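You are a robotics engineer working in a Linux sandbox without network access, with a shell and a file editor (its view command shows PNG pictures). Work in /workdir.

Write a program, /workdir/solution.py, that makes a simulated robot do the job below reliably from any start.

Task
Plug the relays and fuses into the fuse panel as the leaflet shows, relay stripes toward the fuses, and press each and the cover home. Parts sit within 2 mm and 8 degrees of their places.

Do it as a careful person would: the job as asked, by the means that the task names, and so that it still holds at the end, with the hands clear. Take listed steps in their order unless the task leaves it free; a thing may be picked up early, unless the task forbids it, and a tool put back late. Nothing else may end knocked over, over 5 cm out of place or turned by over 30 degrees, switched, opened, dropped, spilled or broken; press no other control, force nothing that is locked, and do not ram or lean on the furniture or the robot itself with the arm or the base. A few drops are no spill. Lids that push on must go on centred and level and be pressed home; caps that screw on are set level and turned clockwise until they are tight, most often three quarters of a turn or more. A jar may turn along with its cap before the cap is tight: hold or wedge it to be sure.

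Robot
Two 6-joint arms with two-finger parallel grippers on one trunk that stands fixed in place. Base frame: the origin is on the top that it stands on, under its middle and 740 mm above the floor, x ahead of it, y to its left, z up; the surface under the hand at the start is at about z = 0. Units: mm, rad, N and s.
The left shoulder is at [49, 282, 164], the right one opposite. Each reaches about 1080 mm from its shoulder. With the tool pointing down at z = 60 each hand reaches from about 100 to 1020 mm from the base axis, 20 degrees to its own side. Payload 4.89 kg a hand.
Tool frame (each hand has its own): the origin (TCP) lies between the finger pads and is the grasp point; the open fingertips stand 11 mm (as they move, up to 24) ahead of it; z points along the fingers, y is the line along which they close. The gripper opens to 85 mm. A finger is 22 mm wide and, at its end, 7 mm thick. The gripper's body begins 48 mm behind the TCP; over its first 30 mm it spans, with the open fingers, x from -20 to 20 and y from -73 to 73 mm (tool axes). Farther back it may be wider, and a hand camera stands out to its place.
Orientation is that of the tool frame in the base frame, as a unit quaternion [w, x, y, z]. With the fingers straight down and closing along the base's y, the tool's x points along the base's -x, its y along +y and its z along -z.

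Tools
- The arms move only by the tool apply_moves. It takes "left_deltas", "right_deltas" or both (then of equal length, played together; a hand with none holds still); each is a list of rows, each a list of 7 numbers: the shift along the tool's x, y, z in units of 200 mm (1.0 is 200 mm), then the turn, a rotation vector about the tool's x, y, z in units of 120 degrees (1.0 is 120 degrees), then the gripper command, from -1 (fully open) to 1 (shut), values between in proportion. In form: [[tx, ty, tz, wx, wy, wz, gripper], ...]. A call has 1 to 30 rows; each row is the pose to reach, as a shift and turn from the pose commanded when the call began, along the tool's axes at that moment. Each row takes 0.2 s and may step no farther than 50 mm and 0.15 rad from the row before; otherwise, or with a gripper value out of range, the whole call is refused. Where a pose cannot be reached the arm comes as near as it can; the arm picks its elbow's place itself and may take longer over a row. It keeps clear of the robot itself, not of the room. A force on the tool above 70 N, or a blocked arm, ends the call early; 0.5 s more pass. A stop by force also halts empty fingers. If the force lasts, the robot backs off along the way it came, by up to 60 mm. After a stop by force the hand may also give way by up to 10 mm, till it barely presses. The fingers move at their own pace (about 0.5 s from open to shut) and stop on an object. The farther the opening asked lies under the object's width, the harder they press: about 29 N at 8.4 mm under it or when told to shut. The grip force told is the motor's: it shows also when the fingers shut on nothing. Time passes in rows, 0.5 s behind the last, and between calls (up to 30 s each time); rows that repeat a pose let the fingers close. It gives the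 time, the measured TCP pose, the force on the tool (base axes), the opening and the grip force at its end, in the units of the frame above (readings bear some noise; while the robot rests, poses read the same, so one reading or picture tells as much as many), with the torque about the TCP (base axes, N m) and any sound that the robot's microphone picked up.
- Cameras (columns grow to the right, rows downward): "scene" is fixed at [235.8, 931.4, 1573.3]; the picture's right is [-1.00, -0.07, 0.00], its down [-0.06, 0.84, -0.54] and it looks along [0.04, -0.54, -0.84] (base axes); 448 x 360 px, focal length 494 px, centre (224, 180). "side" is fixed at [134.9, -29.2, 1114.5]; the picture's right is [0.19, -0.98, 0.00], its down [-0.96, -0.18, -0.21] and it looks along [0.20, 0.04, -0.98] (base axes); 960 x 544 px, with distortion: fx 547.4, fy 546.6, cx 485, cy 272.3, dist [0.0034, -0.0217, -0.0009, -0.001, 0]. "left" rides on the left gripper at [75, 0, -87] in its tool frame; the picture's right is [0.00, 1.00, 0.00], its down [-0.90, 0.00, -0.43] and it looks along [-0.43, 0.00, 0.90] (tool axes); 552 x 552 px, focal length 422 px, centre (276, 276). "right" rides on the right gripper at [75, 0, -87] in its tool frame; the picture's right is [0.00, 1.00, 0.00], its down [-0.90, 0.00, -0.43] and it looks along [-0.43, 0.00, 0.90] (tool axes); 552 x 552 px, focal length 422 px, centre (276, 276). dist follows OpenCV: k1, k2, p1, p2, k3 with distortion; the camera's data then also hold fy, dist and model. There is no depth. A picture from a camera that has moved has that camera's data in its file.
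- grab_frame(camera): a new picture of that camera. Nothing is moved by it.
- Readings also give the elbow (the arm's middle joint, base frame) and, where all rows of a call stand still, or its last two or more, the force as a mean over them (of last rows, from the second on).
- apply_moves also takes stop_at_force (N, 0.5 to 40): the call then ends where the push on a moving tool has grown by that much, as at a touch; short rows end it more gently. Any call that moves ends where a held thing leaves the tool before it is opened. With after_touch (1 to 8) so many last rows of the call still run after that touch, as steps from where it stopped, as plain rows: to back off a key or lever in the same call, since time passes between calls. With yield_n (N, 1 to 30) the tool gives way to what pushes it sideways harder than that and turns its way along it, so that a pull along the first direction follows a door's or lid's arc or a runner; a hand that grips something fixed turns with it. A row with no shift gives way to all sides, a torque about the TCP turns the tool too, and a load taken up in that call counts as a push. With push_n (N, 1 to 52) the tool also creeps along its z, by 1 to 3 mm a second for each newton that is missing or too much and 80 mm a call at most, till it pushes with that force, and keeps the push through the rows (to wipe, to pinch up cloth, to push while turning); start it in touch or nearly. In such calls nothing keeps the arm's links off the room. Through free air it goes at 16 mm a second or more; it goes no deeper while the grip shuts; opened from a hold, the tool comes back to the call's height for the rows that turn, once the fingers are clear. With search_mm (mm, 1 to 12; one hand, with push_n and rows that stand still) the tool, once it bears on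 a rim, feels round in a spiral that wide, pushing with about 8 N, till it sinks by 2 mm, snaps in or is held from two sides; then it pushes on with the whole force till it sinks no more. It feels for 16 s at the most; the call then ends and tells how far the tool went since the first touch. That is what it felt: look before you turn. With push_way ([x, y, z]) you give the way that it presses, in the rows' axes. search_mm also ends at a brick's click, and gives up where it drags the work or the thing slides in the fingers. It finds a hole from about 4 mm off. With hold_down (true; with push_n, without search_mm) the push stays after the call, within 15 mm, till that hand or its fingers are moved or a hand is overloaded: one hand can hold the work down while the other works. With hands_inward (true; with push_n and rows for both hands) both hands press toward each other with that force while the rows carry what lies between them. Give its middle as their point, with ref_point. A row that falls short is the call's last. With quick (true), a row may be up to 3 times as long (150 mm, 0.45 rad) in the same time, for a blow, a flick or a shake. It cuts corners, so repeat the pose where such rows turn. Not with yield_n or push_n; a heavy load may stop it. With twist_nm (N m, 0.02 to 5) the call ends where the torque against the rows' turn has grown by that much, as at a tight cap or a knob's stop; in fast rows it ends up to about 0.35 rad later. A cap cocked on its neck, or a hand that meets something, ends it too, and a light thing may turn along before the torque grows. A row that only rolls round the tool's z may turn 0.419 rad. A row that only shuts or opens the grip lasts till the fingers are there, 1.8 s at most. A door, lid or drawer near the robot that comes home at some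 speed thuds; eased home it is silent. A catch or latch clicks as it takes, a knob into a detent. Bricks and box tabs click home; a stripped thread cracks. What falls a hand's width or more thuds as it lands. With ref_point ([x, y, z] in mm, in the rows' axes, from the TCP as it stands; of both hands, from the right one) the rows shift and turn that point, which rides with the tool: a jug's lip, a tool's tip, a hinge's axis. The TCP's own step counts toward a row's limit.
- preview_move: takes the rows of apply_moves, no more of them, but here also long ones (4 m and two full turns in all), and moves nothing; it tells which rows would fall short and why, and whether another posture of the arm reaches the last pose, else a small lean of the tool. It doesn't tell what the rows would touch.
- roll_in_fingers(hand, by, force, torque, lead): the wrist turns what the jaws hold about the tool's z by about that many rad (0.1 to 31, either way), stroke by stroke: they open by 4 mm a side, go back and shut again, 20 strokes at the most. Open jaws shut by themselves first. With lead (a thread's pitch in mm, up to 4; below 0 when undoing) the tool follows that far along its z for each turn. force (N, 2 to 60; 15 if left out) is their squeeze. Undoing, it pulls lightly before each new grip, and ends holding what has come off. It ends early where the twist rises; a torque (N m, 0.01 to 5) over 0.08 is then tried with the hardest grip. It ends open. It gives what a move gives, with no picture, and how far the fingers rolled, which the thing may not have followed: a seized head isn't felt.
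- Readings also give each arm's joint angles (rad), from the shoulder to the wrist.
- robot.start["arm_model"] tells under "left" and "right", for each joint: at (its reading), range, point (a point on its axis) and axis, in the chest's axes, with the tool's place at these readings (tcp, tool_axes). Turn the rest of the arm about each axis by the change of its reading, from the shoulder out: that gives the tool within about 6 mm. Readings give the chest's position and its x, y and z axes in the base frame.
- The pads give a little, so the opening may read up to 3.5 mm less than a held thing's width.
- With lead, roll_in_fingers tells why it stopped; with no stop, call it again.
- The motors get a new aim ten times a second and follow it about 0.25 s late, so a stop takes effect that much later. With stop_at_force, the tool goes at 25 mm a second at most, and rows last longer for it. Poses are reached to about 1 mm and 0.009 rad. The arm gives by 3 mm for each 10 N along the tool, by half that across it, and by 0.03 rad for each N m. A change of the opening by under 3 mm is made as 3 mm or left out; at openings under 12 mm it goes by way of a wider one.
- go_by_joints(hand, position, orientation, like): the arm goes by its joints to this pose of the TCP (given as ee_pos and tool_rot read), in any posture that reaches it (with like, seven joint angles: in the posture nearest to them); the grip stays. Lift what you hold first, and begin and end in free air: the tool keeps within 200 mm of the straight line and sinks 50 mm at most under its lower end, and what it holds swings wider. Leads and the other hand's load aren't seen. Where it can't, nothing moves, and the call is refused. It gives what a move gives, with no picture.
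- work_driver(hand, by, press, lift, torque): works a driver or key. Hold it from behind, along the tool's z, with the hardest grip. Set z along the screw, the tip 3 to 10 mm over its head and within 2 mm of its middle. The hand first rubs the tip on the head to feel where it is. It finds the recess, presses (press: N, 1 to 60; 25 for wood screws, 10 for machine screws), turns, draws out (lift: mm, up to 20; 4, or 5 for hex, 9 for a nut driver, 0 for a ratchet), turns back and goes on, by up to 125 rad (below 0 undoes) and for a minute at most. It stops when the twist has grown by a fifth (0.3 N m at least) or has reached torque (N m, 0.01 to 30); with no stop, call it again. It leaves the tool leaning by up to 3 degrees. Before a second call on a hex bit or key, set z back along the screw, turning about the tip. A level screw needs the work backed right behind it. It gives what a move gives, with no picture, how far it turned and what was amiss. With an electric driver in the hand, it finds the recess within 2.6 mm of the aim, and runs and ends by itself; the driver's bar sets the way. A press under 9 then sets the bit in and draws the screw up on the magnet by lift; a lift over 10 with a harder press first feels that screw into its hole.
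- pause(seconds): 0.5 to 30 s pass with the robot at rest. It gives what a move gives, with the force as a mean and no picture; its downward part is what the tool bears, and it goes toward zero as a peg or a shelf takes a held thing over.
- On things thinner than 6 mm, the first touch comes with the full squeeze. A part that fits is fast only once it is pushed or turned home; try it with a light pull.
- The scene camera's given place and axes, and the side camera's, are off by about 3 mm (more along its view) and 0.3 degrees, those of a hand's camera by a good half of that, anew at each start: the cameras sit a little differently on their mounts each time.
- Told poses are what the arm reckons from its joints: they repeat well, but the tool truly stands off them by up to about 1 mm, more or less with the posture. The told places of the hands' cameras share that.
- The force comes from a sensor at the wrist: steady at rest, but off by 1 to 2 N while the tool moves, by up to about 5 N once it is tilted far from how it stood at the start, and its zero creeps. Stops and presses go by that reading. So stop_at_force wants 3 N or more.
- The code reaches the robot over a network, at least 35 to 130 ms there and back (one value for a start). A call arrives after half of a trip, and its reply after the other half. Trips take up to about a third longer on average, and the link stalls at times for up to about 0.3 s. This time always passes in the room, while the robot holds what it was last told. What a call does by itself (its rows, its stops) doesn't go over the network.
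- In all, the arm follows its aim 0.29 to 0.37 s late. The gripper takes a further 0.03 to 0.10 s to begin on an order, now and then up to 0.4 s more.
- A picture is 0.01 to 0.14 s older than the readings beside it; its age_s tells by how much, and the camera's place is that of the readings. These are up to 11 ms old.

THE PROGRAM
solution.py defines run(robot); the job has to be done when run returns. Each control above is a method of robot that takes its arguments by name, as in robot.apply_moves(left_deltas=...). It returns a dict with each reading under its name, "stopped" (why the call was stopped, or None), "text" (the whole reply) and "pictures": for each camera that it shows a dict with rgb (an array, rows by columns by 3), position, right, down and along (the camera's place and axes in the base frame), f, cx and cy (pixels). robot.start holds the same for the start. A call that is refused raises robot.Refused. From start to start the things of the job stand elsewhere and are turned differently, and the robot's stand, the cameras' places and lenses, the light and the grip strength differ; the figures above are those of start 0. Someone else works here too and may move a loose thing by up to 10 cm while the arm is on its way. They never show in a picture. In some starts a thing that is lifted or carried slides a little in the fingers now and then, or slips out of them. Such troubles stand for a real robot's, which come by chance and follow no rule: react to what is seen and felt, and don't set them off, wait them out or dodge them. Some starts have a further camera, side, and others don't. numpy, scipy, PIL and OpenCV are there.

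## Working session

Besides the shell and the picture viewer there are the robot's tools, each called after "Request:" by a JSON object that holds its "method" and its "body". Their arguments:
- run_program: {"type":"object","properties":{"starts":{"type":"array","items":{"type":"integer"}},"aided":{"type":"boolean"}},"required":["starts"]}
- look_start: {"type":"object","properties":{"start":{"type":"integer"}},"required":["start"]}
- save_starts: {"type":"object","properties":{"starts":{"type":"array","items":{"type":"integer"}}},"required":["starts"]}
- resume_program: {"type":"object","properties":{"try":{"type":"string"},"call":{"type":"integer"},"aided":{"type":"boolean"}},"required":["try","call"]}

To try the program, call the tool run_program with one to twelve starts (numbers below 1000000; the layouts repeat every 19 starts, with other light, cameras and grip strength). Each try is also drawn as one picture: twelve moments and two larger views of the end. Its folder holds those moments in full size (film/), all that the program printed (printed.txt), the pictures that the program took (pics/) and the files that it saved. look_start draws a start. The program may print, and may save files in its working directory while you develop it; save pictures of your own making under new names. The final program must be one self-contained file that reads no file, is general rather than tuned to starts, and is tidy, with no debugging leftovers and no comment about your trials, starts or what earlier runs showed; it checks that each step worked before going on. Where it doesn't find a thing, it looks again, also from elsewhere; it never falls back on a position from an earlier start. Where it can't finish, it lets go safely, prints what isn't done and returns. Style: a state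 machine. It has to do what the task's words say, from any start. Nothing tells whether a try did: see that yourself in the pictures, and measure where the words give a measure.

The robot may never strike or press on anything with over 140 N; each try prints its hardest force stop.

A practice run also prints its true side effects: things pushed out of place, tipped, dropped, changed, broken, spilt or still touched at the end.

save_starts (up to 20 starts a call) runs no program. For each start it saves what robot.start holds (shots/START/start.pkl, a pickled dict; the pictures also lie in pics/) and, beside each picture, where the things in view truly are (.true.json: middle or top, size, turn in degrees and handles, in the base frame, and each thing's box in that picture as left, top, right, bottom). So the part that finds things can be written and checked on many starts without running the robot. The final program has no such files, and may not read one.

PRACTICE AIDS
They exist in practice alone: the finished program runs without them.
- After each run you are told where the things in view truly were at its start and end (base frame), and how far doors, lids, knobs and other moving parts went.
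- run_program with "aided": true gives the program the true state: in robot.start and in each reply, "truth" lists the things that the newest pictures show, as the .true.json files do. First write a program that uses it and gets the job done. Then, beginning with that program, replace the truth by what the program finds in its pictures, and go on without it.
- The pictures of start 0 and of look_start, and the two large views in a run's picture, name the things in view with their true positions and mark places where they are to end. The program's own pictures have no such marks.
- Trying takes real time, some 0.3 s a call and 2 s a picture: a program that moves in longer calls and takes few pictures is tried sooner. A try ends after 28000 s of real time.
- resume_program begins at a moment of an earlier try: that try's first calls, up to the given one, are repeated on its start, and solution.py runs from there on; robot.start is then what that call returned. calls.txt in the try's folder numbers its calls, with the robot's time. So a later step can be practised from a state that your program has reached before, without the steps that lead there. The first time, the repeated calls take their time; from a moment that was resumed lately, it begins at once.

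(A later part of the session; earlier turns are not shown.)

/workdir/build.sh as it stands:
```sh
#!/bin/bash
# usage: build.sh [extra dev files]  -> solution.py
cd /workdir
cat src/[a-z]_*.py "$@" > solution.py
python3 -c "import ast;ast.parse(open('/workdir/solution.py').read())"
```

Request:
{"method": "run_program", "body": {"starts": [306,307,308,309,310,311,312,313,314,315,316,317]}}

```text
start 306: the program ran to its end; ended at 1569 s after 848 calls; force stops 0; side effects: none; picture: runs/046_start306/film.png
truly, at the start (base frame, mm): black relay middle [202.0, 181.0, 14.0], turned -101.0 degrees; blue relay middle [358.0, 373.0, 14.0], turned -22.0 degrees; black relay middle [438.0, 160.0, 14.0], turned 114.0 degrees; white relay middle [228.0, 110.0, 14.0], turned -29.0 degrees; blue relay middle [290.0, 105.0, 14.0], turned 38.0 degrees; green fuse middle [445.0, -381.0, 4.0], turned 137.0 degrees; yellow fuse middle [199.0, -289.0, 4.0], turned -90.0 degrees; red fuse middle [481.0, -310.0, 4.0], turned 85.0 degrees; green fuse middle [209.0, -183.0, 4.0], turned -3.0 degrees; orange fuse middle [134.0, -91.0, 4.0], turned 98.0 degrees; blue fuse middle [193.0, -409.0, 4.0], turned -23.0 degrees; yellow fuse middle [431.0, -291.0, 4.0], turned -170.0 degrees; orange fuse middle [403.0, -117.0, 4.0], turned -24.0 degrees; fuse cover middle [477.0, -77.0, 14.0], turned 100.0 degrees; leaflet middle [642.0, 8.0, 133.0], turned -90.0 degrees; relay block middle [320.0, 225.0, 11.0], turned -90.0 degrees
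truly, at the end (base frame, mm): black relay middle [354.0, -60.0, 34.0], turned -90.0 degrees; blue relay middle [354.0, -12.0, 34.0], turned -90.0 degrees; black relay middle [354.0, 36.0, 34.0], turned -90.0 degrees; white relay middle [354.0, -108.0, 34.0], turned -90.0 degrees; blue relay middle [354.0, -156.0, 34.0], turned -90.0 degrees; green fuse middle [290.0, 34.0, 31.0], turned 90.0 degrees; yellow fuse middle [290.0, -128.0, 31.0], turned 90.0 degrees; red fuse middle [290.0, -20.0, 31.0], turned 90.0 degrees; green fuse middle [290.0, -47.0, 31.0], turned 90.0 degrees; orange fuse middle [290.0, -155.0, 31.0], turned 90.0 degrees; blue fuse middle [290.0, -101.0, 31.0], turned 90.0 degrees; yellow fuse middle [290.0, 7.0, 31.0], turned 90.0 degrees; orange fuse middle [290.0, -74.0, 31.0], turned -90.0 degrees; fuse cover middle [290.0, -60.0, 40.0], turned -90.0 degrees
All parts and the cover are pressed home.

start 307: the program ran to its end; ended at 1900 s after 980 calls; force stops 0; side effects: none; picture: runs/046_start307/film.png
truly, at the start (base frame, mm): black relay middle [203.0, 181.0, 14.0], turned -166.0 degrees; blue relay middle [214.0, -8.0, 14.0], turned -39.0 degrees; black relay middle [217.0, 103.0, 14.0], turned -93.0 degrees; white relay middle [378.0, 315.0, 14.0], turned 151.0 degrees; blue relay middle [352.0, 35.0, 19.0], turned 6.0 degrees; green fuse middle [196.0, -100.0, 4.0], turned -175.0 degrees; yellow fuse middle [214.0, -275.0, 4.0], turned -165.0 degrees; red fuse middle [434.0, -407.0, 4.0], turned 9.0 degrees; green fuse middle [175.0, -363.0, 4.0], turned 138.0 degrees; orange fuse middle [461.0, -319.0, 4.0], turned -19.0 degrees; blue fuse middle [496.0, -398.0, 4.0], turned -47.0 degrees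; yellow fuse middle [383.0, -260.0, 4.0], turned -34.0 degrees; orange fuse middle [500.0, -179.0, 4.0], turned -28.0 degrees; fuse cover middle [449.0, -21.0, 14.0], turned 99.0 degrees; leaflet middle [639.0, -110.0, 133.0], turned -90.0 degrees; fuse block middle [320.0, -385.0, 11.0], turned -90.0 degrees
truly, at the end (base frame, mm): black relay middle [354.0, -14.0, 34.0], turned -90.0 degrees; blue relay middle [354.0, -62.0, 34.0], turned -90.0 degrees; black relay middle [354.0, -110.0, 34.0], turned -90.0 degrees; white relay middle [354.0, -158.0, 34.0], turned -90.0 degrees; blue relay middle [354.0, -206.0, 34.0], turned -90.0 degrees; green fuse middle [290.0, -97.0, 31.0], turned 90.0 degrees; yellow fuse middle [290.0, -178.0, 31.0], turned 90.0 degrees; red fuse middle [290.0, -70.0, 31.0], turned 90.0 degrees; green fuse middle [290.0, -16.0, 31.0], turned 90.0 degrees; orange fuse middle [290.0, -205.0, 31.0], turned 90.0 degrees; blue fuse middle [290.0, -151.0, 31.0], turned 90.0 degrees; yellow fuse middle [290.0, -43.0, 31.0], turned 90.0 degrees; orange fuse middle [290.0, -123.0, 31.0], turned 90.0 degrees; fuse cover middle [290.0, -110.0, 40.0], turned -90.0 degrees
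All parts and the cover are pressed home.

start 308: the program ran to its end; ended at 3363 s after 1698 calls; force stops 0; side effects: none; picture: runs/046_start308/film.png
truly, at the start (base frame, mm): black relay middle [185.0, 358.0, 14.0], turned -3.0 degrees; blue relay middle [166.0, -3.0, 14.0], turned -4.0 degrees; black relay middle [361.0, 240.0, 14.0], turned 128.0 degrees; white relay middle [212.0, 99.0, 14.0], turned 105.0 degrees; blue relay middle [178.0, 307.0, 14.0], turned 97.0 degrees; green fuse middle [177.0, -277.0, 4.0], turned 136.0 degrees; yellow fuse middle [527.0, -327.0, 4.0], turned -130.0 degrees; red fuse middle [326.0, -503.0, 4.0], turned -147.0 degrees; green fuse middle [183.0, -454.0, 4.0], turned 64.0 degrees; orange fuse middle [368.0, -102.0, 4.0], turned -64.0 degrees; blue fuse middle [437.0, -268.0, 4.0], turned 75.0 degrees; yellow fuse middle [458.0, -413.0, 4.0], turned 81.0 degrees; orange fuse middle [373.0, -286.0, 4.0], turned -32.0 degrees; fuse cover middle [400.0, 62.0, 14.0], turned 80.0 degrees; leaflet middle [590.0, -50.0, 133.0], turned -92.0 degrees; relay block middle [270.0, 225.0, 11.0], turned -90.0 degrees
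truly, at the end (base frame, mm): black relay middle [304.0, -60.0, 34.0], turned -90.0 degrees; blue relay middle [304.0, -156.0, 34.0], turned -90.0 degrees; black relay middle [304.0, 36.0, 34.0], turned -90.0 degrees; white relay middle [304.0, -108.0, 34.0], turned -90.0 degrees; blue relay middle [304.0, -12.0, 34.0], turned -90.0 degrees; green fuse middle [240.0, 35.0, 31.0], turned 90.0 degrees; yellow fuse middle [240.0, 8.0, 31.0], turned -90.0 degrees; red fuse middle [240.0, -19.0, 31.0], turned 90.0 degrees; green fuse middle [240.0, -46.0, 31.0], turned -90.0 degrees; orange fuse middle [240.0, -73.0, 31.0], turned -90.0 degrees; blue fuse middle [240.0, -100.0, 31.0], turned 90.0 degrees; yellow fuse middle [240.0, -127.0, 31.0], turned 90.0 degrees; orange fuse middle [240.0, -154.0, 31.0], turned 90.0 degrees; fuse cover middle [240.0, -60.0, 40.0], turned -90.0 degrees
All parts and the cover are pressed home.

start 309: the program ran to its end; ended at 2286 s after 1013 calls; force stops 0; side effects: none; picture: runs/046_start309/film.png
truly, at the start (base frame, mm): black relay middle [305.0, 187.0, 14.0], turned 75.0 degrees; blue relay middle [257.0, 45.0, 14.0], turned -153.0 degrees; black relay middle [107.0, 226.0, 14.0], turned 171.0 degrees; white relay middle [94.0, 170.0, 14.0], turned -20.0 degrees; blue relay middle [217.0, 291.0, 14.0], turned -134.0 degrees; green fuse middle [282.0, -530.0, 4.0], turned -178.0 degrees; yellow fuse middle [267.0, -266.0, 4.0], turned 83.0 degrees; red fuse middle [67.0, -71.0, 4.0], turned -138.0 degrees; green fuse middle [69.0, -239.0, 4.0], turned 139.0 degrees; orange fuse middle [331.0, -378.0, 4.0], turned 5.0 degrees; blue fuse middle [381.0, -308.0, 4.0], turned 22.0 degrees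; yellow fuse middle [305.0, -46.0, 4.0], turned 171.0 degrees; orange fuse middle [394.0, -459.0, 4.0], turned 161.0 degrees; fuse cover middle [355.0, -110.0, 14.0], turned -90.0 degrees; leaflet middle [539.0, -110.0, 133.0], turned -90.0 degrees; fuse block middle [220.0, -385.0, 11.0], turned -90.0 degrees
truly, at the end (base frame, mm): black relay middle [254.0, -14.0, 34.0], turned -90.0 degrees; blue relay middle [257.0, 45.0, 14.0], turned -153.0 degrees; black relay middle [225.0, 185.0, 40.0], turned 125.0 degrees; white relay middle [94.0, 170.0, 14.0], turned -20.0 degrees; blue relay middle [217.0, 291.0, 14.0], turned -134.0 degrees; green fuse middle [282.0, -530.0, 4.0], turned -178.0 degrees; yellow fuse middle [267.0, -266.0, 4.0], turned 83.0 degrees; red fuse middle [67.0, -71.0, 4.0], turned -138.0 degrees; green fuse middle [69.0, -239.0, 4.0], turned 139.0 degrees; orange fuse middle [331.0, -378.0, 4.0], turned 5.0 degrees; blue fuse middle [381.0, -308.0, 4.0], turned 22.0 degrees; yellow fuse middle [305.0, -46.0, 4.0], turned 171.0 degrees; orange fuse middle [394.0, -459.0, 4.0], turned 161.0 degrees; fuse cover middle [355.0, -110.0, 14.0], turned -90.0 degrees
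Not done: black relay, blue relay, blue relay, white relay, yellow fuse, yellow fuse, green fuse, green fuse, orange fuse, orange fuse, red fuse, blue fuse, cover

start 310: the program ran to its end; ended at 1725 s after 918 calls; force stops 0; side effects: none; picture: runs/046_start310/film.png
truly, at the start (base frame, mm): black relay middle [401.0, -82.0, 14.0], turned -108.0 degrees; blue relay middle [302.0, 164.0, 14.0], turned 78.0 degrees; black relay middle [145.0, 53.0, 14.0], turned -9.0 degrees; white relay middle [330.0, 287.0, 14.0], turned -8.0 degrees; blue relay middle [137.0, 149.0, 14.0], turned -5.0 degrees; green fuse middle [378.0, -337.0, 4.0], turned -71.0 degrees; yellow fuse middle [345.0, -487.0, 4.0], turned -102.0 degrees; red fuse middle [313.0, -390.0, 4.0], turned 177.0 degrees; green fuse middle [321.0, -290.0, 4.0], turned 146.0 degrees; orange fuse middle [76.0, -265.0, 4.0], turned -6.0 degrees; blue fuse middle [390.0, -198.0, 4.0], turned -97.0 degrees; yellow fuse middle [132.0, -216.0, 4.0], turned 57.0 degrees; orange fuse middle [387.0, -269.0, 4.0], turned 61.0 degrees; fuse cover middle [332.0, -9.0, 14.0], turned 94.0 degrees; leaflet middle [539.0, -110.0, 133.0], turned -90.0 degrees; fuse block middle [220.0, -385.0, 11.0], turned -90.0 degrees
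truly, at the end (base frame, mm): black relay middle [254.0, -14.0, 34.0], turned -90.0 degrees; blue relay middle [254.0, -206.0, 34.0], turned -90.0 degrees; black relay middle [254.0, -110.0, 34.0], turned -90.0 degrees; white relay middle [254.0, -158.0, 34.0], turned -90.0 degrees; blue relay middle [254.0, -62.0, 34.0], turned -90.0 degrees; green fuse middle [190.0, -15.0, 31.0], turned -90.0 degrees; yellow fuse middle [190.0, -42.0, 31.0], turned -90.0 degrees; red fuse middle [190.0, -69.0, 31.0], turned 90.0 degrees; green fuse middle [190.0, -96.0, 31.0], turned 90.0 degrees; orange fuse middle [190.0, -204.0, 31.0], turned 90.0 degrees; blue fuse middle [190.0, -150.0, 31.0], turned 90.0 degrees; yellow fuse middle [190.0, -177.0, 31.0], turned 90.0 degrees; orange fuse middle [190.0, -123.0, 31.0], turned 90.0 degrees; fuse cover middle [190.0, -110.0, 40.0], turned -90.0 degrees
All parts and the cover are pressed home.

start 311: the program ran to its end; ended at 1651 s after 888 calls; force stops 0; side effects: none; picture: runs/046_start311/film.png
truly, at the start (base frame, mm): black relay middle [265.0, -67.0, 14.0], turned -142.0 degrees; blue relay middle [419.0, 98.0, 14.0], turned -103.0 degrees; black relay middle [506.0, 184.0, 14.0], turned -166.0 degrees; white relay middle [322.0, 114.0, 14.0], turned -174.0 degrees; blue relay middle [259.0, 263.0, 14.0], turned 17.0 degrees; green fuse middle [278.0, -392.0, 4.0], turned 127.0 degrees; yellow fuse middle [184.0, -102.0, 4.0], turned 104.0 degrees; red fuse middle [181.0, -255.0, 4.0], turned 32.0 degrees; green fuse middle [204.0, -33.0, 4.0], turned -53.0 degrees; orange fuse middle [234.0, -175.0, 4.0], turned -74.0 degrees; blue fuse middle [473.0, -384.0, 4.0], turned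 33.0 degrees; yellow fuse middle [470.0, -246.0, 4.0], turned 41.0 degrees; orange fuse middle [462.0, -97.0, 4.0], turned 92.0 degrees; fuse cover middle [539.0, -313.0, 14.0], turned 88.0 degrees; leaflet middle [689.0, -33.0, 133.0], turned -92.0 degrees; relay block middle [432.0, 256.0, 11.0], turned -101.0 degrees
truly, at the end (base frame, mm): black relay middle [404.0, -60.0, 34.0], turned -90.0 degrees; blue relay middle [404.0, -12.0, 34.0], turned -90.0 degrees; black relay middle [404.0, 36.0, 34.0], turned -90.0 degrees; white relay middle [404.0, -108.0, 34.0], turned -90.0 degrees; blue relay middle [404.0, -156.0, 34.0], turned -90.0 degrees; green fuse middle [340.0, 34.0, 31.0], turned 90.0 degrees; yellow fuse middle [340.0, -127.0, 31.0], turned 90.0 degrees; red fuse middle [340.0, -19.0, 31.0], turned 90.0 degrees; green fuse middle [340.0, -47.0, 31.0], turned 90.0 degrees; orange fuse middle [340.0, -73.0, 31.0], turned -90.0 degrees; blue fuse middle [340.0, -100.0, 31.0], turned 90.0 degrees; yellow fuse middle [340.0, 7.0, 31.0], turned 90.0 degrees; orange fuse middle [340.0, -154.0, 31.0], turned -90.0 degrees; fuse cover middle [340.0, -60.0, 40.0], turned -90.0 degrees
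All parts and the cover are pressed home.

start 312: the program ran to its end; ended at 1971 s after 990 calls; force stops 0; side effects: none; picture: runs/046_start312/film.png
truly, at the start (base frame, mm): black relay middle [186.0, 370.0, 14.0], turned 26.0 degrees; blue relay middle [337.0, 95.0, 14.0], turned -36.0 degrees; black relay middle [104.0, 314.0, 14.0], turned -117.0 degrees; white relay middle [91.0, -22.0, 14.0], turned 46.0 degrees; blue relay middle [353.0, 208.0, 14.0], turned -60.0 degrees; green fuse middle [378.0, -366.0, 4.0], turned -122.0 degrees; yellow fuse middle [218.0, -234.0, 4.0], turned -85.0 degrees; red fuse middle [65.0, -297.0, 4.0], turned -57.0 degrees; green fuse middle [395.0, -258.0, 4.0], turned 79.0 degrees; orange fuse middle [86.0, -193.0, 4.0], turned 38.0 degrees; blue fuse middle [234.0, -513.0, 4.0], turned -34.0 degrees; yellow fuse middle [316.0, -304.0, 4.0], turned -59.0 degrees; orange fuse middle [299.0, -145.0, 4.0], turned -102.0 degrees; fuse cover middle [370.0, -63.0, 14.0], turned 84.0 degrees; leaflet middle [539.0, -60.0, 133.0], turned -90.0 degrees
truly, at the end (base frame, mm): black relay middle [254.0, 36.0, 34.0], turned -90.0 degrees; blue relay middle [254.0, -12.0, 34.0], turned -90.0 degrees; black relay middle [254.0, -60.0, 34.0], turned -90.0 degrees; white relay middle [254.0, -108.0, 34.0], turned -89.0 degrees; blue relay middle [254.0, -156.0, 34.0], turned -90.0 degrees; green fuse middle [190.0, 34.0, 31.0], turned 90.0 degrees; yellow fuse middle [190.0, -128.0, 31.0], turned 90.0 degrees; red fuse middle [190.0, -20.0, 31.0], turned -90.0 degrees; green fuse middle [190.0, -47.0, 31.0], turned -90.0 degrees; orange fuse middle [190.0, -154.0, 31.0], turned 90.0 degrees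; blue fuse middle [190.0, -101.0, 31.0], turned 90.0 degrees; yellow fuse middle [190.0, 7.0, 31.0], turned -90.0 degrees; orange fuse middle [190.0, -74.0, 31.0], turned -90.0 degrees; fuse cover middle [190.0, -60.0, 40.0], turned -90.0 degrees
All parts and the cover are pressed home.

start 313: the program ran to its end; ended at 1906 s after 1000 calls; force stops 0; side effects: none; picture: runs/046_start313/film.png
truly, at the start (base frame, mm): black relay middle [254.0, 46.0, 14.0], turned -164.0 degrees; blue relay middle [475.0, 262.0, 14.0], turned -60.0 degrees; black relay middle [512.0, 353.0, 14.0], turned 120.0 degrees; white relay middle [390.0, 358.0, 14.0], turned -27.0 degrees; blue relay middle [270.0, 163.0, 14.0], turned 65.0 degrees; green fuse middle [497.0, -22.0, 4.0], turned 83.0 degrees; yellow fuse middle [514.0, -94.0, 4.0], turned -140.0 degrees; red fuse middle [464.0, -357.0, 4.0], turned 10.0 degrees; green fuse middle [600.0, -95.0, 4.0], turned 42.0 degrees; orange fuse middle [378.0, -378.0, 4.0], turned 151.0 degrees; blue fuse middle [523.0, -234.0, 4.0], turned 154.0 degrees; yellow fuse middle [188.0, -211.0, 4.0], turned -34.0 degrees; orange fuse middle [538.0, -169.0, 4.0], turned -150.0 degrees; fuse cover middle [139.0, -40.0, 14.0], turned 106.0 degrees; leaflet middle [663.0, 161.0, 133.0], turned -91.0 degrees; fuse block middle [370.0, -235.0, 11.0], turned -90.0 degrees
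truly, at the end (base frame, mm): black relay middle [404.0, 136.0, 34.0], turned -89.0 degrees; blue relay middle [404.0, 88.0, 34.0], turned -90.0 degrees; black relay middle [404.0, 40.0, 34.0], turned -89.0 degrees; white relay middle [404.0, -8.0, 34.0], turned -90.0 degrees; blue relay middle [404.0, -56.0, 34.0], turned -90.0 degrees; green fuse middle [340.0, 54.0, 31.0], turned 90.0 degrees; yellow fuse middle [340.0, 108.0, 31.0], turned -90.0 degrees; red fuse middle [340.0, 81.0, 31.0], turned -90.0 degrees; green fuse middle [340.0, 135.0, 31.0], turned -90.0 degrees; orange fuse middle [340.0, -54.0, 31.0], turned -90.0 degrees; blue fuse middle [340.0, 0.0, 31.0], turned -90.0 degrees; yellow fuse middle [340.0, -27.0, 31.0], turned 90.0 degrees; orange fuse middle [340.0, 27.0, 31.0], turned -90.0 degrees; fuse cover middle [340.0, 40.0, 40.0], turned -90.0 degrees
All parts and the cover are pressed home.

start 314: the program ran to its end; ended at 1833 s after 983 calls; force stops 0; side effects: none; picture: runs/046_start314/film.png
truly, at the start (base frame, mm): black relay middle [486.0, 313.0, 14.0], turned -37.0 degrees; blue relay middle [271.0, 291.0, 14.0], turned 151.0 degrees; black relay middle [406.0, 224.0, 14.0], turned 131.0 degrees; white relay middle [262.0, 376.0, 14.0], turned -168.0 degrees; blue relay middle [283.0, 439.0, 14.0], turned -133.0 degrees; green fuse middle [260.0, -215.0, 4.0], turned 163.0 degrees; yellow fuse middle [486.0, -178.0, 4.0], turned 137.0 degrees; red fuse middle [199.0, -23.0, 4.0], turned -7.0 degrees; green fuse middle [518.0, -318.0, 4.0], turned -13.0 degrees; orange fuse middle [349.0, -108.0, 8.0], turned -117.0 degrees; blue fuse middle [555.0, -167.0, 4.0], turned -147.0 degrees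; yellow fuse middle [447.0, -118.0, 4.0], turned 141.0 degrees; orange fuse middle [544.0, -376.0, 4.0], turned 162.0 degrees; fuse cover middle [522.0, 74.0, 14.0], turned 76.0 degrees; relay block middle [377.0, 335.0, 11.0], turned -90.0 degrees; leaflet middle [692.0, 2.0, 133.0], turned -89.0 degrees
truly, at the end (base frame, mm): black relay middle [404.0, 40.0, 34.0], turned -90.0 degrees; blue relay middle [404.0, -56.0, 34.0], turned -90.0 degrees; black relay middle [404.0, 136.0, 34.0], turned -90.0 degrees; white relay middle [404.0, -8.0, 34.0], turned -90.0 degrees; blue relay middle [404.0, 88.0, 34.0], turned -90.0 degrees; green fuse middle [340.0, 53.0, 31.0], turned 90.0 degrees; yellow fuse middle [340.0, -28.0, 31.0], turned -90.0 degrees; red fuse middle [340.0, 80.0, 31.0], turned 90.0 degrees; green fuse middle [340.0, 134.0, 31.0], turned -90.0 degrees; orange fuse middle [340.0, 26.0, 31.0], turned -90.0 degrees; blue fuse middle [340.0, -1.0, 31.0], turned 90.0 degrees; yellow fuse middle [340.0, 107.0, 31.0], turned -90.0 degrees; orange fuse middle [340.0, -55.0, 31.0], turned -90.0 degrees; fuse cover middle [340.0, 40.0, 40.0], turned -90.0 degrees
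All parts and the cover are pressed home.

start 315: the program ran to its end; ended at 1860 s after 993 calls; force stops 0; side effects: none; picture: runs/046_start315/film.png
truly, at the start (base frame, mm): black relay middle [248.0, 279.0, 14.0], turned 33.0 degrees; blue relay middle [426.0, 383.0, 14.0], turned 17.0 degrees; black relay middle [457.0, 90.0, 14.0], turned 140.0 degrees; white relay middle [242.0, 370.0, 14.0], turned 174.0 degrees; blue relay middle [497.0, 382.0, 14.0], turned -120.0 degrees; green fuse middle [542.0, -60.0, 4.0], turned -176.0 degrees; yellow fuse middle [253.0, -102.0, 4.0], turned 56.0 degrees; red fuse middle [465.0, -214.0, 4.0], turned 119.0 degrees; green fuse middle [215.0, 14.0, 4.0], turned 131.0 degrees; orange fuse middle [236.0, -162.0, 4.0], turned 44.0 degrees; blue fuse middle [630.0, -240.0, 4.0], turned 43.0 degrees; yellow fuse middle [470.0, -253.0, 4.0], turned 144.0 degrees; orange fuse middle [239.0, -317.0, 4.0], turned 25.0 degrees; fuse cover middle [537.0, 206.0, 14.0], turned 82.0 degrees; leaflet middle [689.0, 40.0, 133.0], turned -90.0 degrees; fuse block middle [370.0, -235.0, 11.0], turned -90.0 degrees
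truly, at the end (base frame, mm): black relay middle [404.0, 40.0, 34.0], turned -90.0 degrees; blue relay middle [404.0, 88.0, 34.0], turned -90.0 degrees; black relay middle [404.0, 136.0, 34.0], turned -90.0 degrees; white relay middle [404.0, -8.0, 34.0], turned -90.0 degrees; blue relay middle [404.0, -56.0, 34.0], turned -90.0 degrees; green fuse middle [340.0, 54.0, 31.0], turned 90.0 degrees; yellow fuse middle [340.0, 108.0, 31.0], turned -90.0 degrees; red fuse middle [340.0, 81.0, 31.0], turned 90.0 degrees; green fuse middle [340.0, 135.0, 31.0], turned -90.0 degrees; orange fuse middle [340.0, 27.0, 31.0], turned -90.0 degrees; blue fuse middle [340.0, 0.0, 31.0], turned 90.0 degrees; yellow fuse middle [340.0, -27.0, 31.0], turned -90.0 degrees; orange fuse middle [340.0, -54.0, 31.0], turned -90.0 degrees; fuse cover middle [340.0, 40.0, 40.0], turned -90.0 degrees
All parts and the cover are pressed home.

start 316: the program ran to its end; ended at 2037 s after 1010 calls; force stops 0; side effects: none; picture: runs/046_start316/film.png
truly, at the start (base frame, mm): black relay middle [209.0, 154.0, 14.0], turned -179.0 degrees; blue relay middle [291.0, 403.0, 14.0], turned -76.0 degrees; black relay middle [361.0, 207.0, 14.0], turned 105.0 degrees; white relay middle [120.0, 258.0, 14.0], turned 159.0 degrees; blue relay middle [109.0, 144.0, 14.0], turned -34.0 degrees; green fuse middle [345.0, -69.0, 4.0], turned -92.0 degrees; yellow fuse middle [283.0, -169.0, 4.0], turned -94.0 degrees; red fuse middle [-11.0, -193.0, 4.0], turned 72.0 degrees; green fuse middle [88.0, -144.0, 4.0], turned 13.0 degrees; orange fuse middle [339.0, -144.0, 4.0], turned 68.0 degrees; blue fuse middle [70.0, -297.0, 4.0], turned 150.0 degrees; yellow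 fuse middle [361.0, 18.0, 4.0], turned 125.0 degrees; orange fuse middle [220.0, -428.0, 4.0], turned 61.0 degrees; fuse cover middle [366.0, -350.0, 14.0], turned 112.0 degrees; leaflet middle [542.0, -26.0, 133.0], turned -90.0 degrees; fuse block middle [220.0, -285.0, 11.0], turned -90.0 degrees
truly, at the end (base frame, mm): black relay middle [254.0, 86.0, 34.0], turned -90.0 degrees; blue relay middle [254.0, 38.0, 34.0], turned -89.0 degrees; black relay middle [254.0, -10.0, 34.0], turned -90.0 degrees; white relay middle [254.0, -58.0, 34.0], turned -90.0 degrees; blue relay middle [254.0, -106.0, 34.0], turned -90.0 degrees; green fuse middle [190.0, 4.0, 31.0], turned -90.0 degrees; yellow fuse middle [190.0, 58.0, 31.0], turned -90.0 degrees; red fuse middle [190.0, 31.0, 31.0], turned 90.0 degrees; green fuse middle [190.0, 84.0, 31.0], turned -90.0 degrees; orange fuse middle [190.0, -23.0, 31.0], turned -90.0 degrees; blue fuse middle [190.0, -50.0, 31.0], turned 90.0 degrees; yellow fuse middle [190.0, -77.0, 31.0], turned 90.0 degrees; orange fuse middle [190.0, -104.0, 31.0], turned 90.0 degrees; fuse cover middle [190.0, -10.0, 40.0], turned -90.0 degrees
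All parts and the cover are pressed home.

start 317: the program ran to its end; ended at 1949 s after 1046 calls; force stops 0; side effects: none; picture: runs/046_start317/film.png
truly, at the start (base frame, mm): black relay middle [241.0, 229.0, 14.0], turned -177.0 degrees; blue relay middle [428.0, 575.0, 14.0], turned 121.0 degrees; black relay middle [271.0, 366.0, 14.0], turned 36.0 degrees; white relay middle [471.0, 358.0, 29.0], turned 141.0 degrees; blue relay middle [259.0, 146.0, 14.0], turned -94.0 degrees; green fuse middle [215.0, -15.0, 4.0], turned 98.0 degrees; yellow fuse middle [483.0, -196.0, 4.0], turned 2.0 degrees; red fuse middle [212.0, 90.0, 4.0], turned 72.0 degrees; green fuse middle [314.0, -20.0, 4.0], turned -175.0 degrees; orange fuse middle [515.0, -21.0, 4.0], turned 138.0 degrees; blue fuse middle [477.0, -144.0, 4.0], turned -55.0 degrees; yellow fuse middle [456.0, 83.0, 4.0], turned 160.0 degrees; orange fuse middle [449.0, -264.0, 4.0], turned 51.0 degrees; fuse cover middle [528.0, 174.0, 14.0], turned -79.0 degrees; leaflet middle [695.0, 80.0, 133.0], turned -91.0 degrees; relay block middle [473.0, 421.0, 11.0], turned -118.0 degrees
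truly, at the end (base frame, mm): black relay middle [404.0, 236.0, 34.0], turned -90.0 degrees; blue relay middle [404.0, 188.0, 34.0], turned -90.0 degrees; black relay middle [404.0, 140.0, 34.0], turned -90.0 degrees; white relay middle [404.0, 92.0, 34.0], turned -90.0 degrees; blue relay middle [404.0, 44.0, 34.0], turned -90.0 degrees; green fuse middle [340.0, 153.0, 31.0], turned -90.0 degrees; yellow fuse middle [340.0, 207.0, 31.0], turned -90.0 degrees; red fuse middle [340.0, 180.0, 31.0], turned 90.0 degrees; green fuse middle [340.0, 234.0, 31.0], turned -90.0 degrees; orange fuse middle [340.0, 126.0, 31.0], turned -90.0 degrees; blue fuse middle [340.0, 99.0, 31.0], turned -90.0 degrees; yellow fuse middle [340.0, 72.0, 31.0], turned -90.0 degrees; orange fuse middle [340.0, 45.0, 31.0], turned -90.0 degrees; fuse cover middle [340.0, 140.0, 40.0], turned -90.0 degrees
All parts and the cover are pressed home.
```

View /workdir/runs/046_start309/film.png

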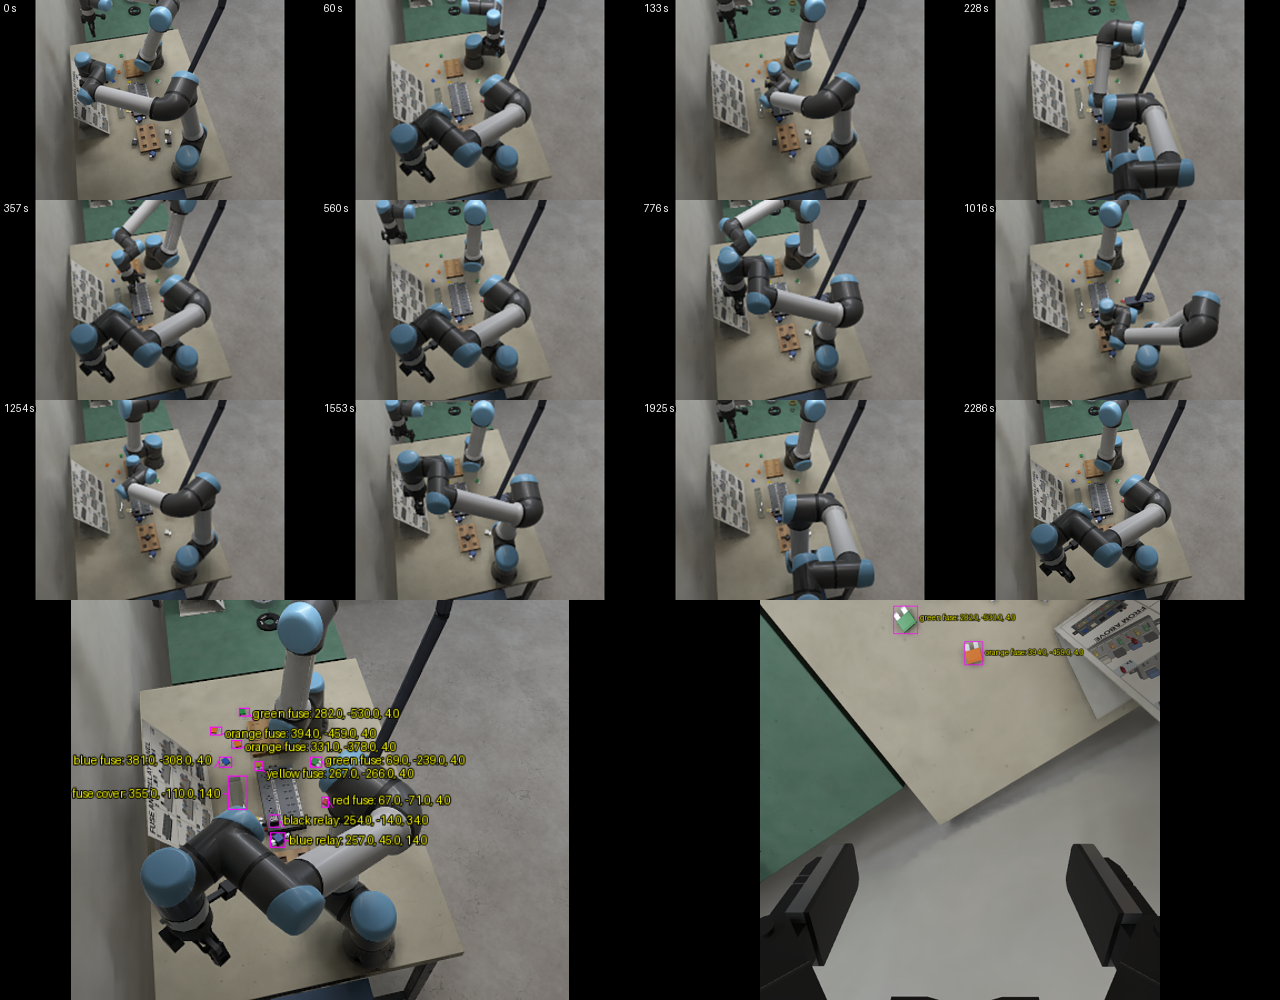

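```bash
cd /workdir && ls runs/046_start309 && ls runs/046_start309/pics | wc -l && head -5 runs/046_start309/calls.txt | cut -c1-250 && cat dev/resume.py && cat dev/trace.py
```

```text
calls.txt
film
film.png
pics
printed.txt
solution.py
552
1 2.0 s apply_moves
2 3.9 s apply_moves
3 4.1 s preview_move
4 9.4 s apply_moves
5 9.5 s preview_move
# usage: resume.py RUN CALL STATE [STOP_AFTER]  -> builds solution.py
import sys,pickle,zlib,base64,subprocess
run,call,state=sys.argv[1],int(sys.argv[2]),sys.argv[3]
data=zlib.decompress(pickle.load(open(f'/workdir/runs/{run}/snaps.pkl','rb'))[call,state])
open('/tmp/res.py','w').write('RESUME=%r\nSTOP_AFTER=%s\n'%(base64.b64encode(zlib.compress(pickle.dumps((state,call,data)))),sys.argv[4] if len(sys.argv)>4 else 99))
subprocess.run(['/workdir/build.sh','dev/trace.py','/tmp/res.py'])


# ---- development tracing
import pickle, time, traceback, resource
np.set_printoptions(precision=1,suppress=True,linewidth=200)
LOG=[]; SHOTS=[]; T0=time.time(); CUR={'state':'','calls':0,'truth':None}
def log(*a): LOG.append(' '.join(str(x) for x in a))
class Spy:
    def __init__(s,r): s.r=r; s.start=r.start; s.Refused=r.Refused
    def apply_moves(s,**k):
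        try: r=s.r.apply_moves(**k)
        except s.Refused as e: log('    REFUSED',e); raise
        CUR['calls']+=1; CUR['time']=r['time']; h='left' if 'left_deltas' in k else 'right'
        j=CUR['job']; dep=''
        if CUR['state'] in('PLUG_IN','LOWER_COVER'):
            a=j.move.arm; old=a.reply; a.reply=r; dep='off %s'%(origin_of(a.pose@inverse(j.move.grasp))-origin_of(j.move.goal)); a.reply=old
        heard=[l for l in r['text'].splitlines() if l.startswith('heard') or 'short' in l]
        if r['stopped'] or heard or (CUR['state']=='PLUG_IN' and k.get('stop_at_force',0)>7) or 'push_n' in k:
            log('      #%d'%CUR['calls'],h[0],np.array(r[h+'_ee_pos']),'F',np.array(r[h+'_force']),'gap',r[h+'_finger_gap'],k.get('stop_at_force',k.get('push_n','')),('stop' if 'changed by' in str(r['stopped']) else str(r['stopped'])[:150]) if r['stopped'] else '',dep,*[x[:150] for x in heard])
        return r
    def grab_frame(s,camera):
        r=s.r.grab_frame(camera=camera); CUR['calls']+=1; CUR['truth']=r.get('truth'); return r
    def preview_move(s,**k):
        try: r=s.r.preview_move(**k)
        except s.Refused as e: log('    preview refused',e); raise
        CUR['calls']+=1
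        if 'fall short' in r['text']: log('    preview',r['text'][:170])
        return r
    def __getattr__(s,n): return getattr(s.r,n)
def wrap(cls,name,after):
    f=getattr(cls,name) if cls else globals()[name]
    def g(*a,**k):
        r=f(*a,**k); after(r,*a,**k); return r
    setattr(cls,name,g) if cls else globals().__setitem__(name,g)
def _shot(r,rig,arm):
    p=dict(r[0]); p['jpg']=cv2.imencode('.png',p.pop('rgb'))[1]; j=CUR['job']
    SHOTS.append(dict(state=CUR['state'],call=CUR['calls'],pic=p,gap=r[1],spheres=r[2],cam=arm.name,err=arm.camera_error,pose=arm.pose,truth=CUR['truth'],colour=rig.table_colours.get(arm.name),
        things=[(t.kind,t.pose,t.colour) for t in j.others],part=j.part and (j.part.kind,j.part.pose,j.part.colour),grasp=j.move and j.move.grasp,goal=j.move and j.move.goal))
wrap(Rig,'shoot',_shot)
wrap(Rig,'go',lambda r,rig,arm,goal,*a,**k: r or log('    go FAILED',arm.name,origin_of(goal),'at',origin_of(arm.pose)))
wrap(None,'examine',lambda r,t,p,o: log('    examine pic',len(SHOTS)-1,r[0].centre,'z',(10*r[0].pose[:3,2]).round(),'ev %.2f'%r[1],r[0].facing_known))
wrap(None,'refit',lambda r,t,p: t is CUR['job'].part and log('    refit pic',len(SHOTS)-1,origin_of(r[0])-origin_of(t.pose),'%.1fdeg'%(apart(r[0],t.pose)[1]/DEG),'ev %.2f'%r[1]))
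wrap(None,'find_fallen_cover',lambda r,p: log('    fallen cover pics',len(SHOTS)-len(p),len(SHOTS)-1,r and (r.centre,(10*r.pose[:3,2]).round(),round(heading(r.pose[:3,1])/DEG)),[(t['centre'],t['yaw'],t['tilt']) for t in CUR['truth'] or [] if 'cover' in t['name']]))
wrap(None,'find_fallen_relay',lambda r,*a: log('    fallen relay',r and r.centre))
wrap(Job,'push_home',lambda r,j,a,t: log('    height %.1f'%r,'' if -3<r<=HOME_HEIGHT else 'push_home FAILED'))
wrap(None,'has_slid',lambda r,*a: r and log('    SLID pic',len(SHOTS)-1))
wrap(None,'true_to_colour',lambda r,t,p: r or log('    wrong colour'))
wrap(Job,'take_stock',lambda r,j,p: log('    stock',len(j.rig.things),[(t.name,*map(int,t.centre[:2])) for t in j.rig.things if t not in j.fixed] if CUR['state']=='SURVEY' else ''))
SNAPS={}; RESUME=None
import io,base64,zlib
class _P(pickle.Pickler):
    def persistent_id(s,o):
        if isinstance(o,Spy): return 'spy'
        if isinstance(o,Picture): return 'none'
        if isinstance(o,type) and o.__name__ in globals() and globals()[o.__name__] is o and o.__module__==Job.__module__: return 'cls:'+o.__name__
        if isinstance(o,dict) and 'pictures' in o and 'text' in o: return 'reply'
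def snap(job):
    b=io.BytesIO(); _P(b).dump(job); return b.getvalue()
def unsnap(data,spy,reply):
    u=pickle.Unpickler(io.BytesIO(data)); u.persistent_load=lambda k:{'spy':spy,'none':None,'reply':reply}[k] if k[:4]!='cls:' else globals()[k[4:]]
    job=u.load(); job.__dict__.setdefault('fell_at',None); job.pictures=[]; job.panel_views=[]; [a.__dict__.setdefault('heard_snap',False) for a in job.rig.arms]; return job
def run(robot):
    if RESUME:
        name,CUR['calls'],data=pickle.loads(zlib.decompress(base64.b64decode(RESUME))); job=unsnap(data,Spy(robot),robot.start); state=State[name]
    else: job=Job(Spy(robot)); state=State.START
    CUR['job']=job; seq=''
    try:
        while state is not State.DONE:
            CUR['state']=state.name
            if state is not State.START: SNAPS[CUR['calls'],state.name]=zlib.compress(snap(job))
            if state is State.APPROACH:
                m=job.move; log('    move',m.arm.name,'plug' if m.plugs_in else 'fetch' if m.opening else 'drag','lean %.0f'%(np.arccos(min(1,-(job.part.pose@m.grasp)[2,2]))/DEG),'open',m.opening,'w',m.grip.width,'merit %.2f'%m.merit,'to',origin_of(m.goal))
            log(state.name,len(STEPS)+1-len(job.steps),job.steps[0][:2] if job.steps and state is State.LOCATE else '','#%d t%.0f r%.0f m%d'%(CUR['calls'],CUR.get('time',0),time.time()-T0,resource.getrusage(0).ru_maxrss//1024))
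            seq+={'SURVEY':'S','LOCATE':'l','DRAG':'D','SET_DOWN':'F','PLUG_IN':'i','LOWER_COVER':'c','PRESS_PART':'p ','PRESS_COVER':'P ','FIND_PANEL':'S ','CHECK_PARTS':'C ','SEARCH_PANEL':'K'}.get(state.name,'')
            if len(STEPS)+1-len(job.steps)>=STOP_AFTER: break
            state=getattr(job,state.name.lower())()
    except Exception:
        log(traceback.format_exc()); print(traceback.format_exc()[-600:])
    print(seq,'t%.0f r%.0f m%d'%(CUR.get('time',0),time.time()-T0,resource.getrusage(0).ru_maxrss//1024))
    open('log.txt','w').write('\n'.join(LOG)+'\n'); pickle.dump(SHOTS,open('shots.pkl','wb')); pickle.dump(SNAPS,open('snaps.pkl','wb'))
STOP_AFTER=99
```

```bash
cd /workdir && ls runs/046_start309/pics | grep png | tr '\n' ' ' | cut -c1-3000; echo; cat dev/mont.py; cat runs/046_start309/pics/$(ls runs/046_start309/pics | grep json | sed -n 40p); sed -n 200,300p runs/046_start309/calls.txt | tr '\n' ';' | sed 's/apply_moves/a/g;s/preview_move/p/g;s/grab_frame/G/g'
```

```text
000_left.png 000_right.png 000_scene.png 000_side.png 011_left.png 014_left.png 018_left.png 021_left.png 025_left.png 028_left.png 032_left.png 038_right.png 041_right.png 045_right.png 048_right.png 052_right.png 056_right.png 059_right.png 063_right.png 067_right.png 074_right.png 078_right.png 085_left.png 089_left.png 092_left.png 099_left.png 1002_right.png 1009_left.png 1012_left.png 1015_left.png 1018_left.png 1021_left.png 1024_left.png 1027_left.png 1030_left.png 1035_right.png 1038_right.png 1042_right.png 1045_right.png 1048_right.png 1051_right.png 1054_right.png 1060_right.png 1063_right.png 1066_right.png 1073_left.png 108_right.png 111_right.png 120_left.png 127_right.png 137_right.png 140_right.png 143_right.png 156_right.png 159_right.png 162_right.png 165_right.png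 170_right.png 173_right.png 178_right.png 183_left.png 186_left.png 190_left.png 193_left.png 196_left.png 199_left.png 203_left.png 209_right.png 212_right.png 218_right.png 221_right.png 227_left.png 231_left.png 234_left.png 240_left.png 243_left.png 247_left.png 252_left.png 267_left.png 271_left.png 274_left.png 279_left.png 285_left.png 288_left.png 291_left.png 294_left.png 297_left.png 301_left.png 307_left.png 312_right.png 315_right.png 318_right.png 321_right.png 325_right.png 328_right.png 331_right.png 334_right.png 338_right.png 343_right.png 346_right.png 353_left.png 356_left.png 359_left.png 364_left.png 368_left.png 373_left.png 376_left.png 381_left.png 388_left.png 397_left.png 403_left.png 410_right.png 413_right.png 416_right.png 420_right.png 423_right.png 426_right.png 429_right.png 432_right.png 435_right.png 438_right.png 443_left.png 446_left.png 449_left.png 453_left.png 456_left.png 459_left.png 462_left.png 466_left.png 469_left.png 474_left.png 480_right.png 483_right.png 487_right.png 490_right.png 493_right.png 496_right.png 499_right.png 502_right.png 507_left.png 510_left.png 513_left.png 516_left.png 519_left.png 523_left.png 526_left.png 529_left.png 533_left.png 536_left.png 541_left.png 544_left.png 547_left.png 550_left.png 553_left.png 556_left.png 559_left.png 562_left.png 567_right.png 571_right.png 574_right.png 577_right.png 580_right.png 583_right.png 586_right.png 589_right.png 594_right.png 597_right.png 601_right.png 604_right.png 607_right.png 610_right.png 613_right.png 616_right.png 621_right.png 624_right.png 629_left.png 632_left.png 635_left.png 638_left.png 641_left.png 644_left.png 647_left.png 650_left.png 654_left.png 661_right.png 664_right.png 667_right.png 670_right.png 673_right.png 676_right.png 679_right.png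 682_right.png 688_left.png 691_left.png 694_left.png 697_left.png 700_left.png 703_left.png 706_left.png 709_left.png 715_right.png 720_right.png 728_left.png 736_right.png 744_left.png 747_left.png 750_left.png 753_left.png 756_left.png 759_left.png 762_left.png 767_left.png 772_right.png 775_right.png 779_right.png 782_right.png 785_right.png 788_right.png 793_right.png 796_right.png 800_right.png

import sys,pickle,cv2,numpy as np
def mont(ims,cols,out,scale=1.0):
    ims=[cv2.resize(i,None,fx=scale,fy=scale,interpolation=cv2.INTER_CUBIC if scale>1 else cv2.INTER_AREA) if scale!=1 else i for i in ims]
    h=max(i.shape[0] for i in ims); w=max(i.shape[1] for i in ims)
    rows=(len(ims)+cols-1)//cols
    M=np.zeros((rows*h,cols*w,3),np.uint8)
    for k,i in enumerate(ims):
        if i.ndim==2: i=np.dstack([i]*3)
        M[k//cols*h:k//cols*h+i.shape[0],k%cols*w:k%cols*w+i.shape[1]]=i
    cv2.imwrite(out,M[...,::-1])
if __name__=='__main__':
    L=pickle.load(open(sys.argv[1],'rb'))
    idx=eval(sys.argv[2]); cols=int(sys.argv[3]); sc=float(sys.argv[4])
    rot=len(sys.argv)>5
    ims=[]
    for i in idx:
        im=L[i]['pic']['rgb']
        im=np.ascontiguousarray(im[::-1,::-1] if rot else im).copy()
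        cv2.putText(im,f"{i} {L[i]['tag']}",(3,14),0,0.5,(255,255,0),1)
        ims.append(im)
    mont(ims,cols,'/workdir/work/m.png',sc)
{"position": [385.0, -457.6, 428.7], "right": [0.5022, 0.8647, 0.0005], "down": [0.8647, -0.5022, -0.0041], "along": [-0.0032, 0.0025, -1.0], "f": 422.3, "cx": 276.0, "cy": 276.0, "age_s": 0.027}200 407.4 s G;201 407.8 s p;202 413.4 s a;203 418.9 s a;204 423.3 s a;205 423.4 s G;206 424.1 s p;207 427.7 s a;208 427.8 s G;209 428.5 s p;210 434.1 s a;211 438.0 s a;212 438.1 s G;213 442.4 s p;214 447.9 s a;215 451.9 s a;216 452.0 s G;217 453.9 s a;218 455.1 s a;219 457.8 s a;220 459.4 s a;221 461.0 s a;222 461.1 s p;223 463.9 s a;224 466.1 s a;225 468.4 s a;226 470.0 s a;227 471.6 s a;228 472.0 s p;229 474.0 s a;230 474.1 s G;231 474.9 s p;232 480.5 s a;233 484.5 s a;234 484.6 s G;235 486.2 s p;236 489.0 s a;237 489.1 s G;238 490.8 s a;239 491.9 s a;240 494.7 s a;241 496.3 s a;242 496.4 s G;243 497.8 s a;244 499.2 s a;245 499.4 s p;246 503.2 s a;247 503.3 s G;248 503.4 s p;249 506.0 s a;250 506.1 s G;251 506.2 s p;252 508.8 s a;253 508.9 s G;254 509.0 s p;255 512.0 s a;256 512.1 s G;257 512.2 s p;258 515.6 s a;259 515.7 s G;260 515.9 s p;261 521.5 s a;262 522.9 s a;263 523.0 s G;264 523.2 s p;265 528.8 s a;266 534.3 s a;267 537.3 s a;268 537.4 s G;269 537.6 s p;270 541.0 s a;271 541.1 s p;272 544.1 s a;273 544.2 s G;274 544.3 s p;275 546.9 s a;276 547.0 s G;277 547.1 s p;278 550.3 s a;279 550.4 s G;280 550.5 s p;281 554.7 s a;282 554.8 s G;283 554.9 s p;284 559.7 s a;285 559.8 s G;286 559.9 s p;287 562.7 s a;288 562.8 s G;289 562.9 s p;290 567.7 s a;291 567.8 s G;292 583.4 s p;293 587.3 s a;294 587.5 s G;295 587.9 s p;296 593.5 s a;297 593.6 s G;298 594.0 s p;299 599.6 s a;300 605.2 s a;
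```

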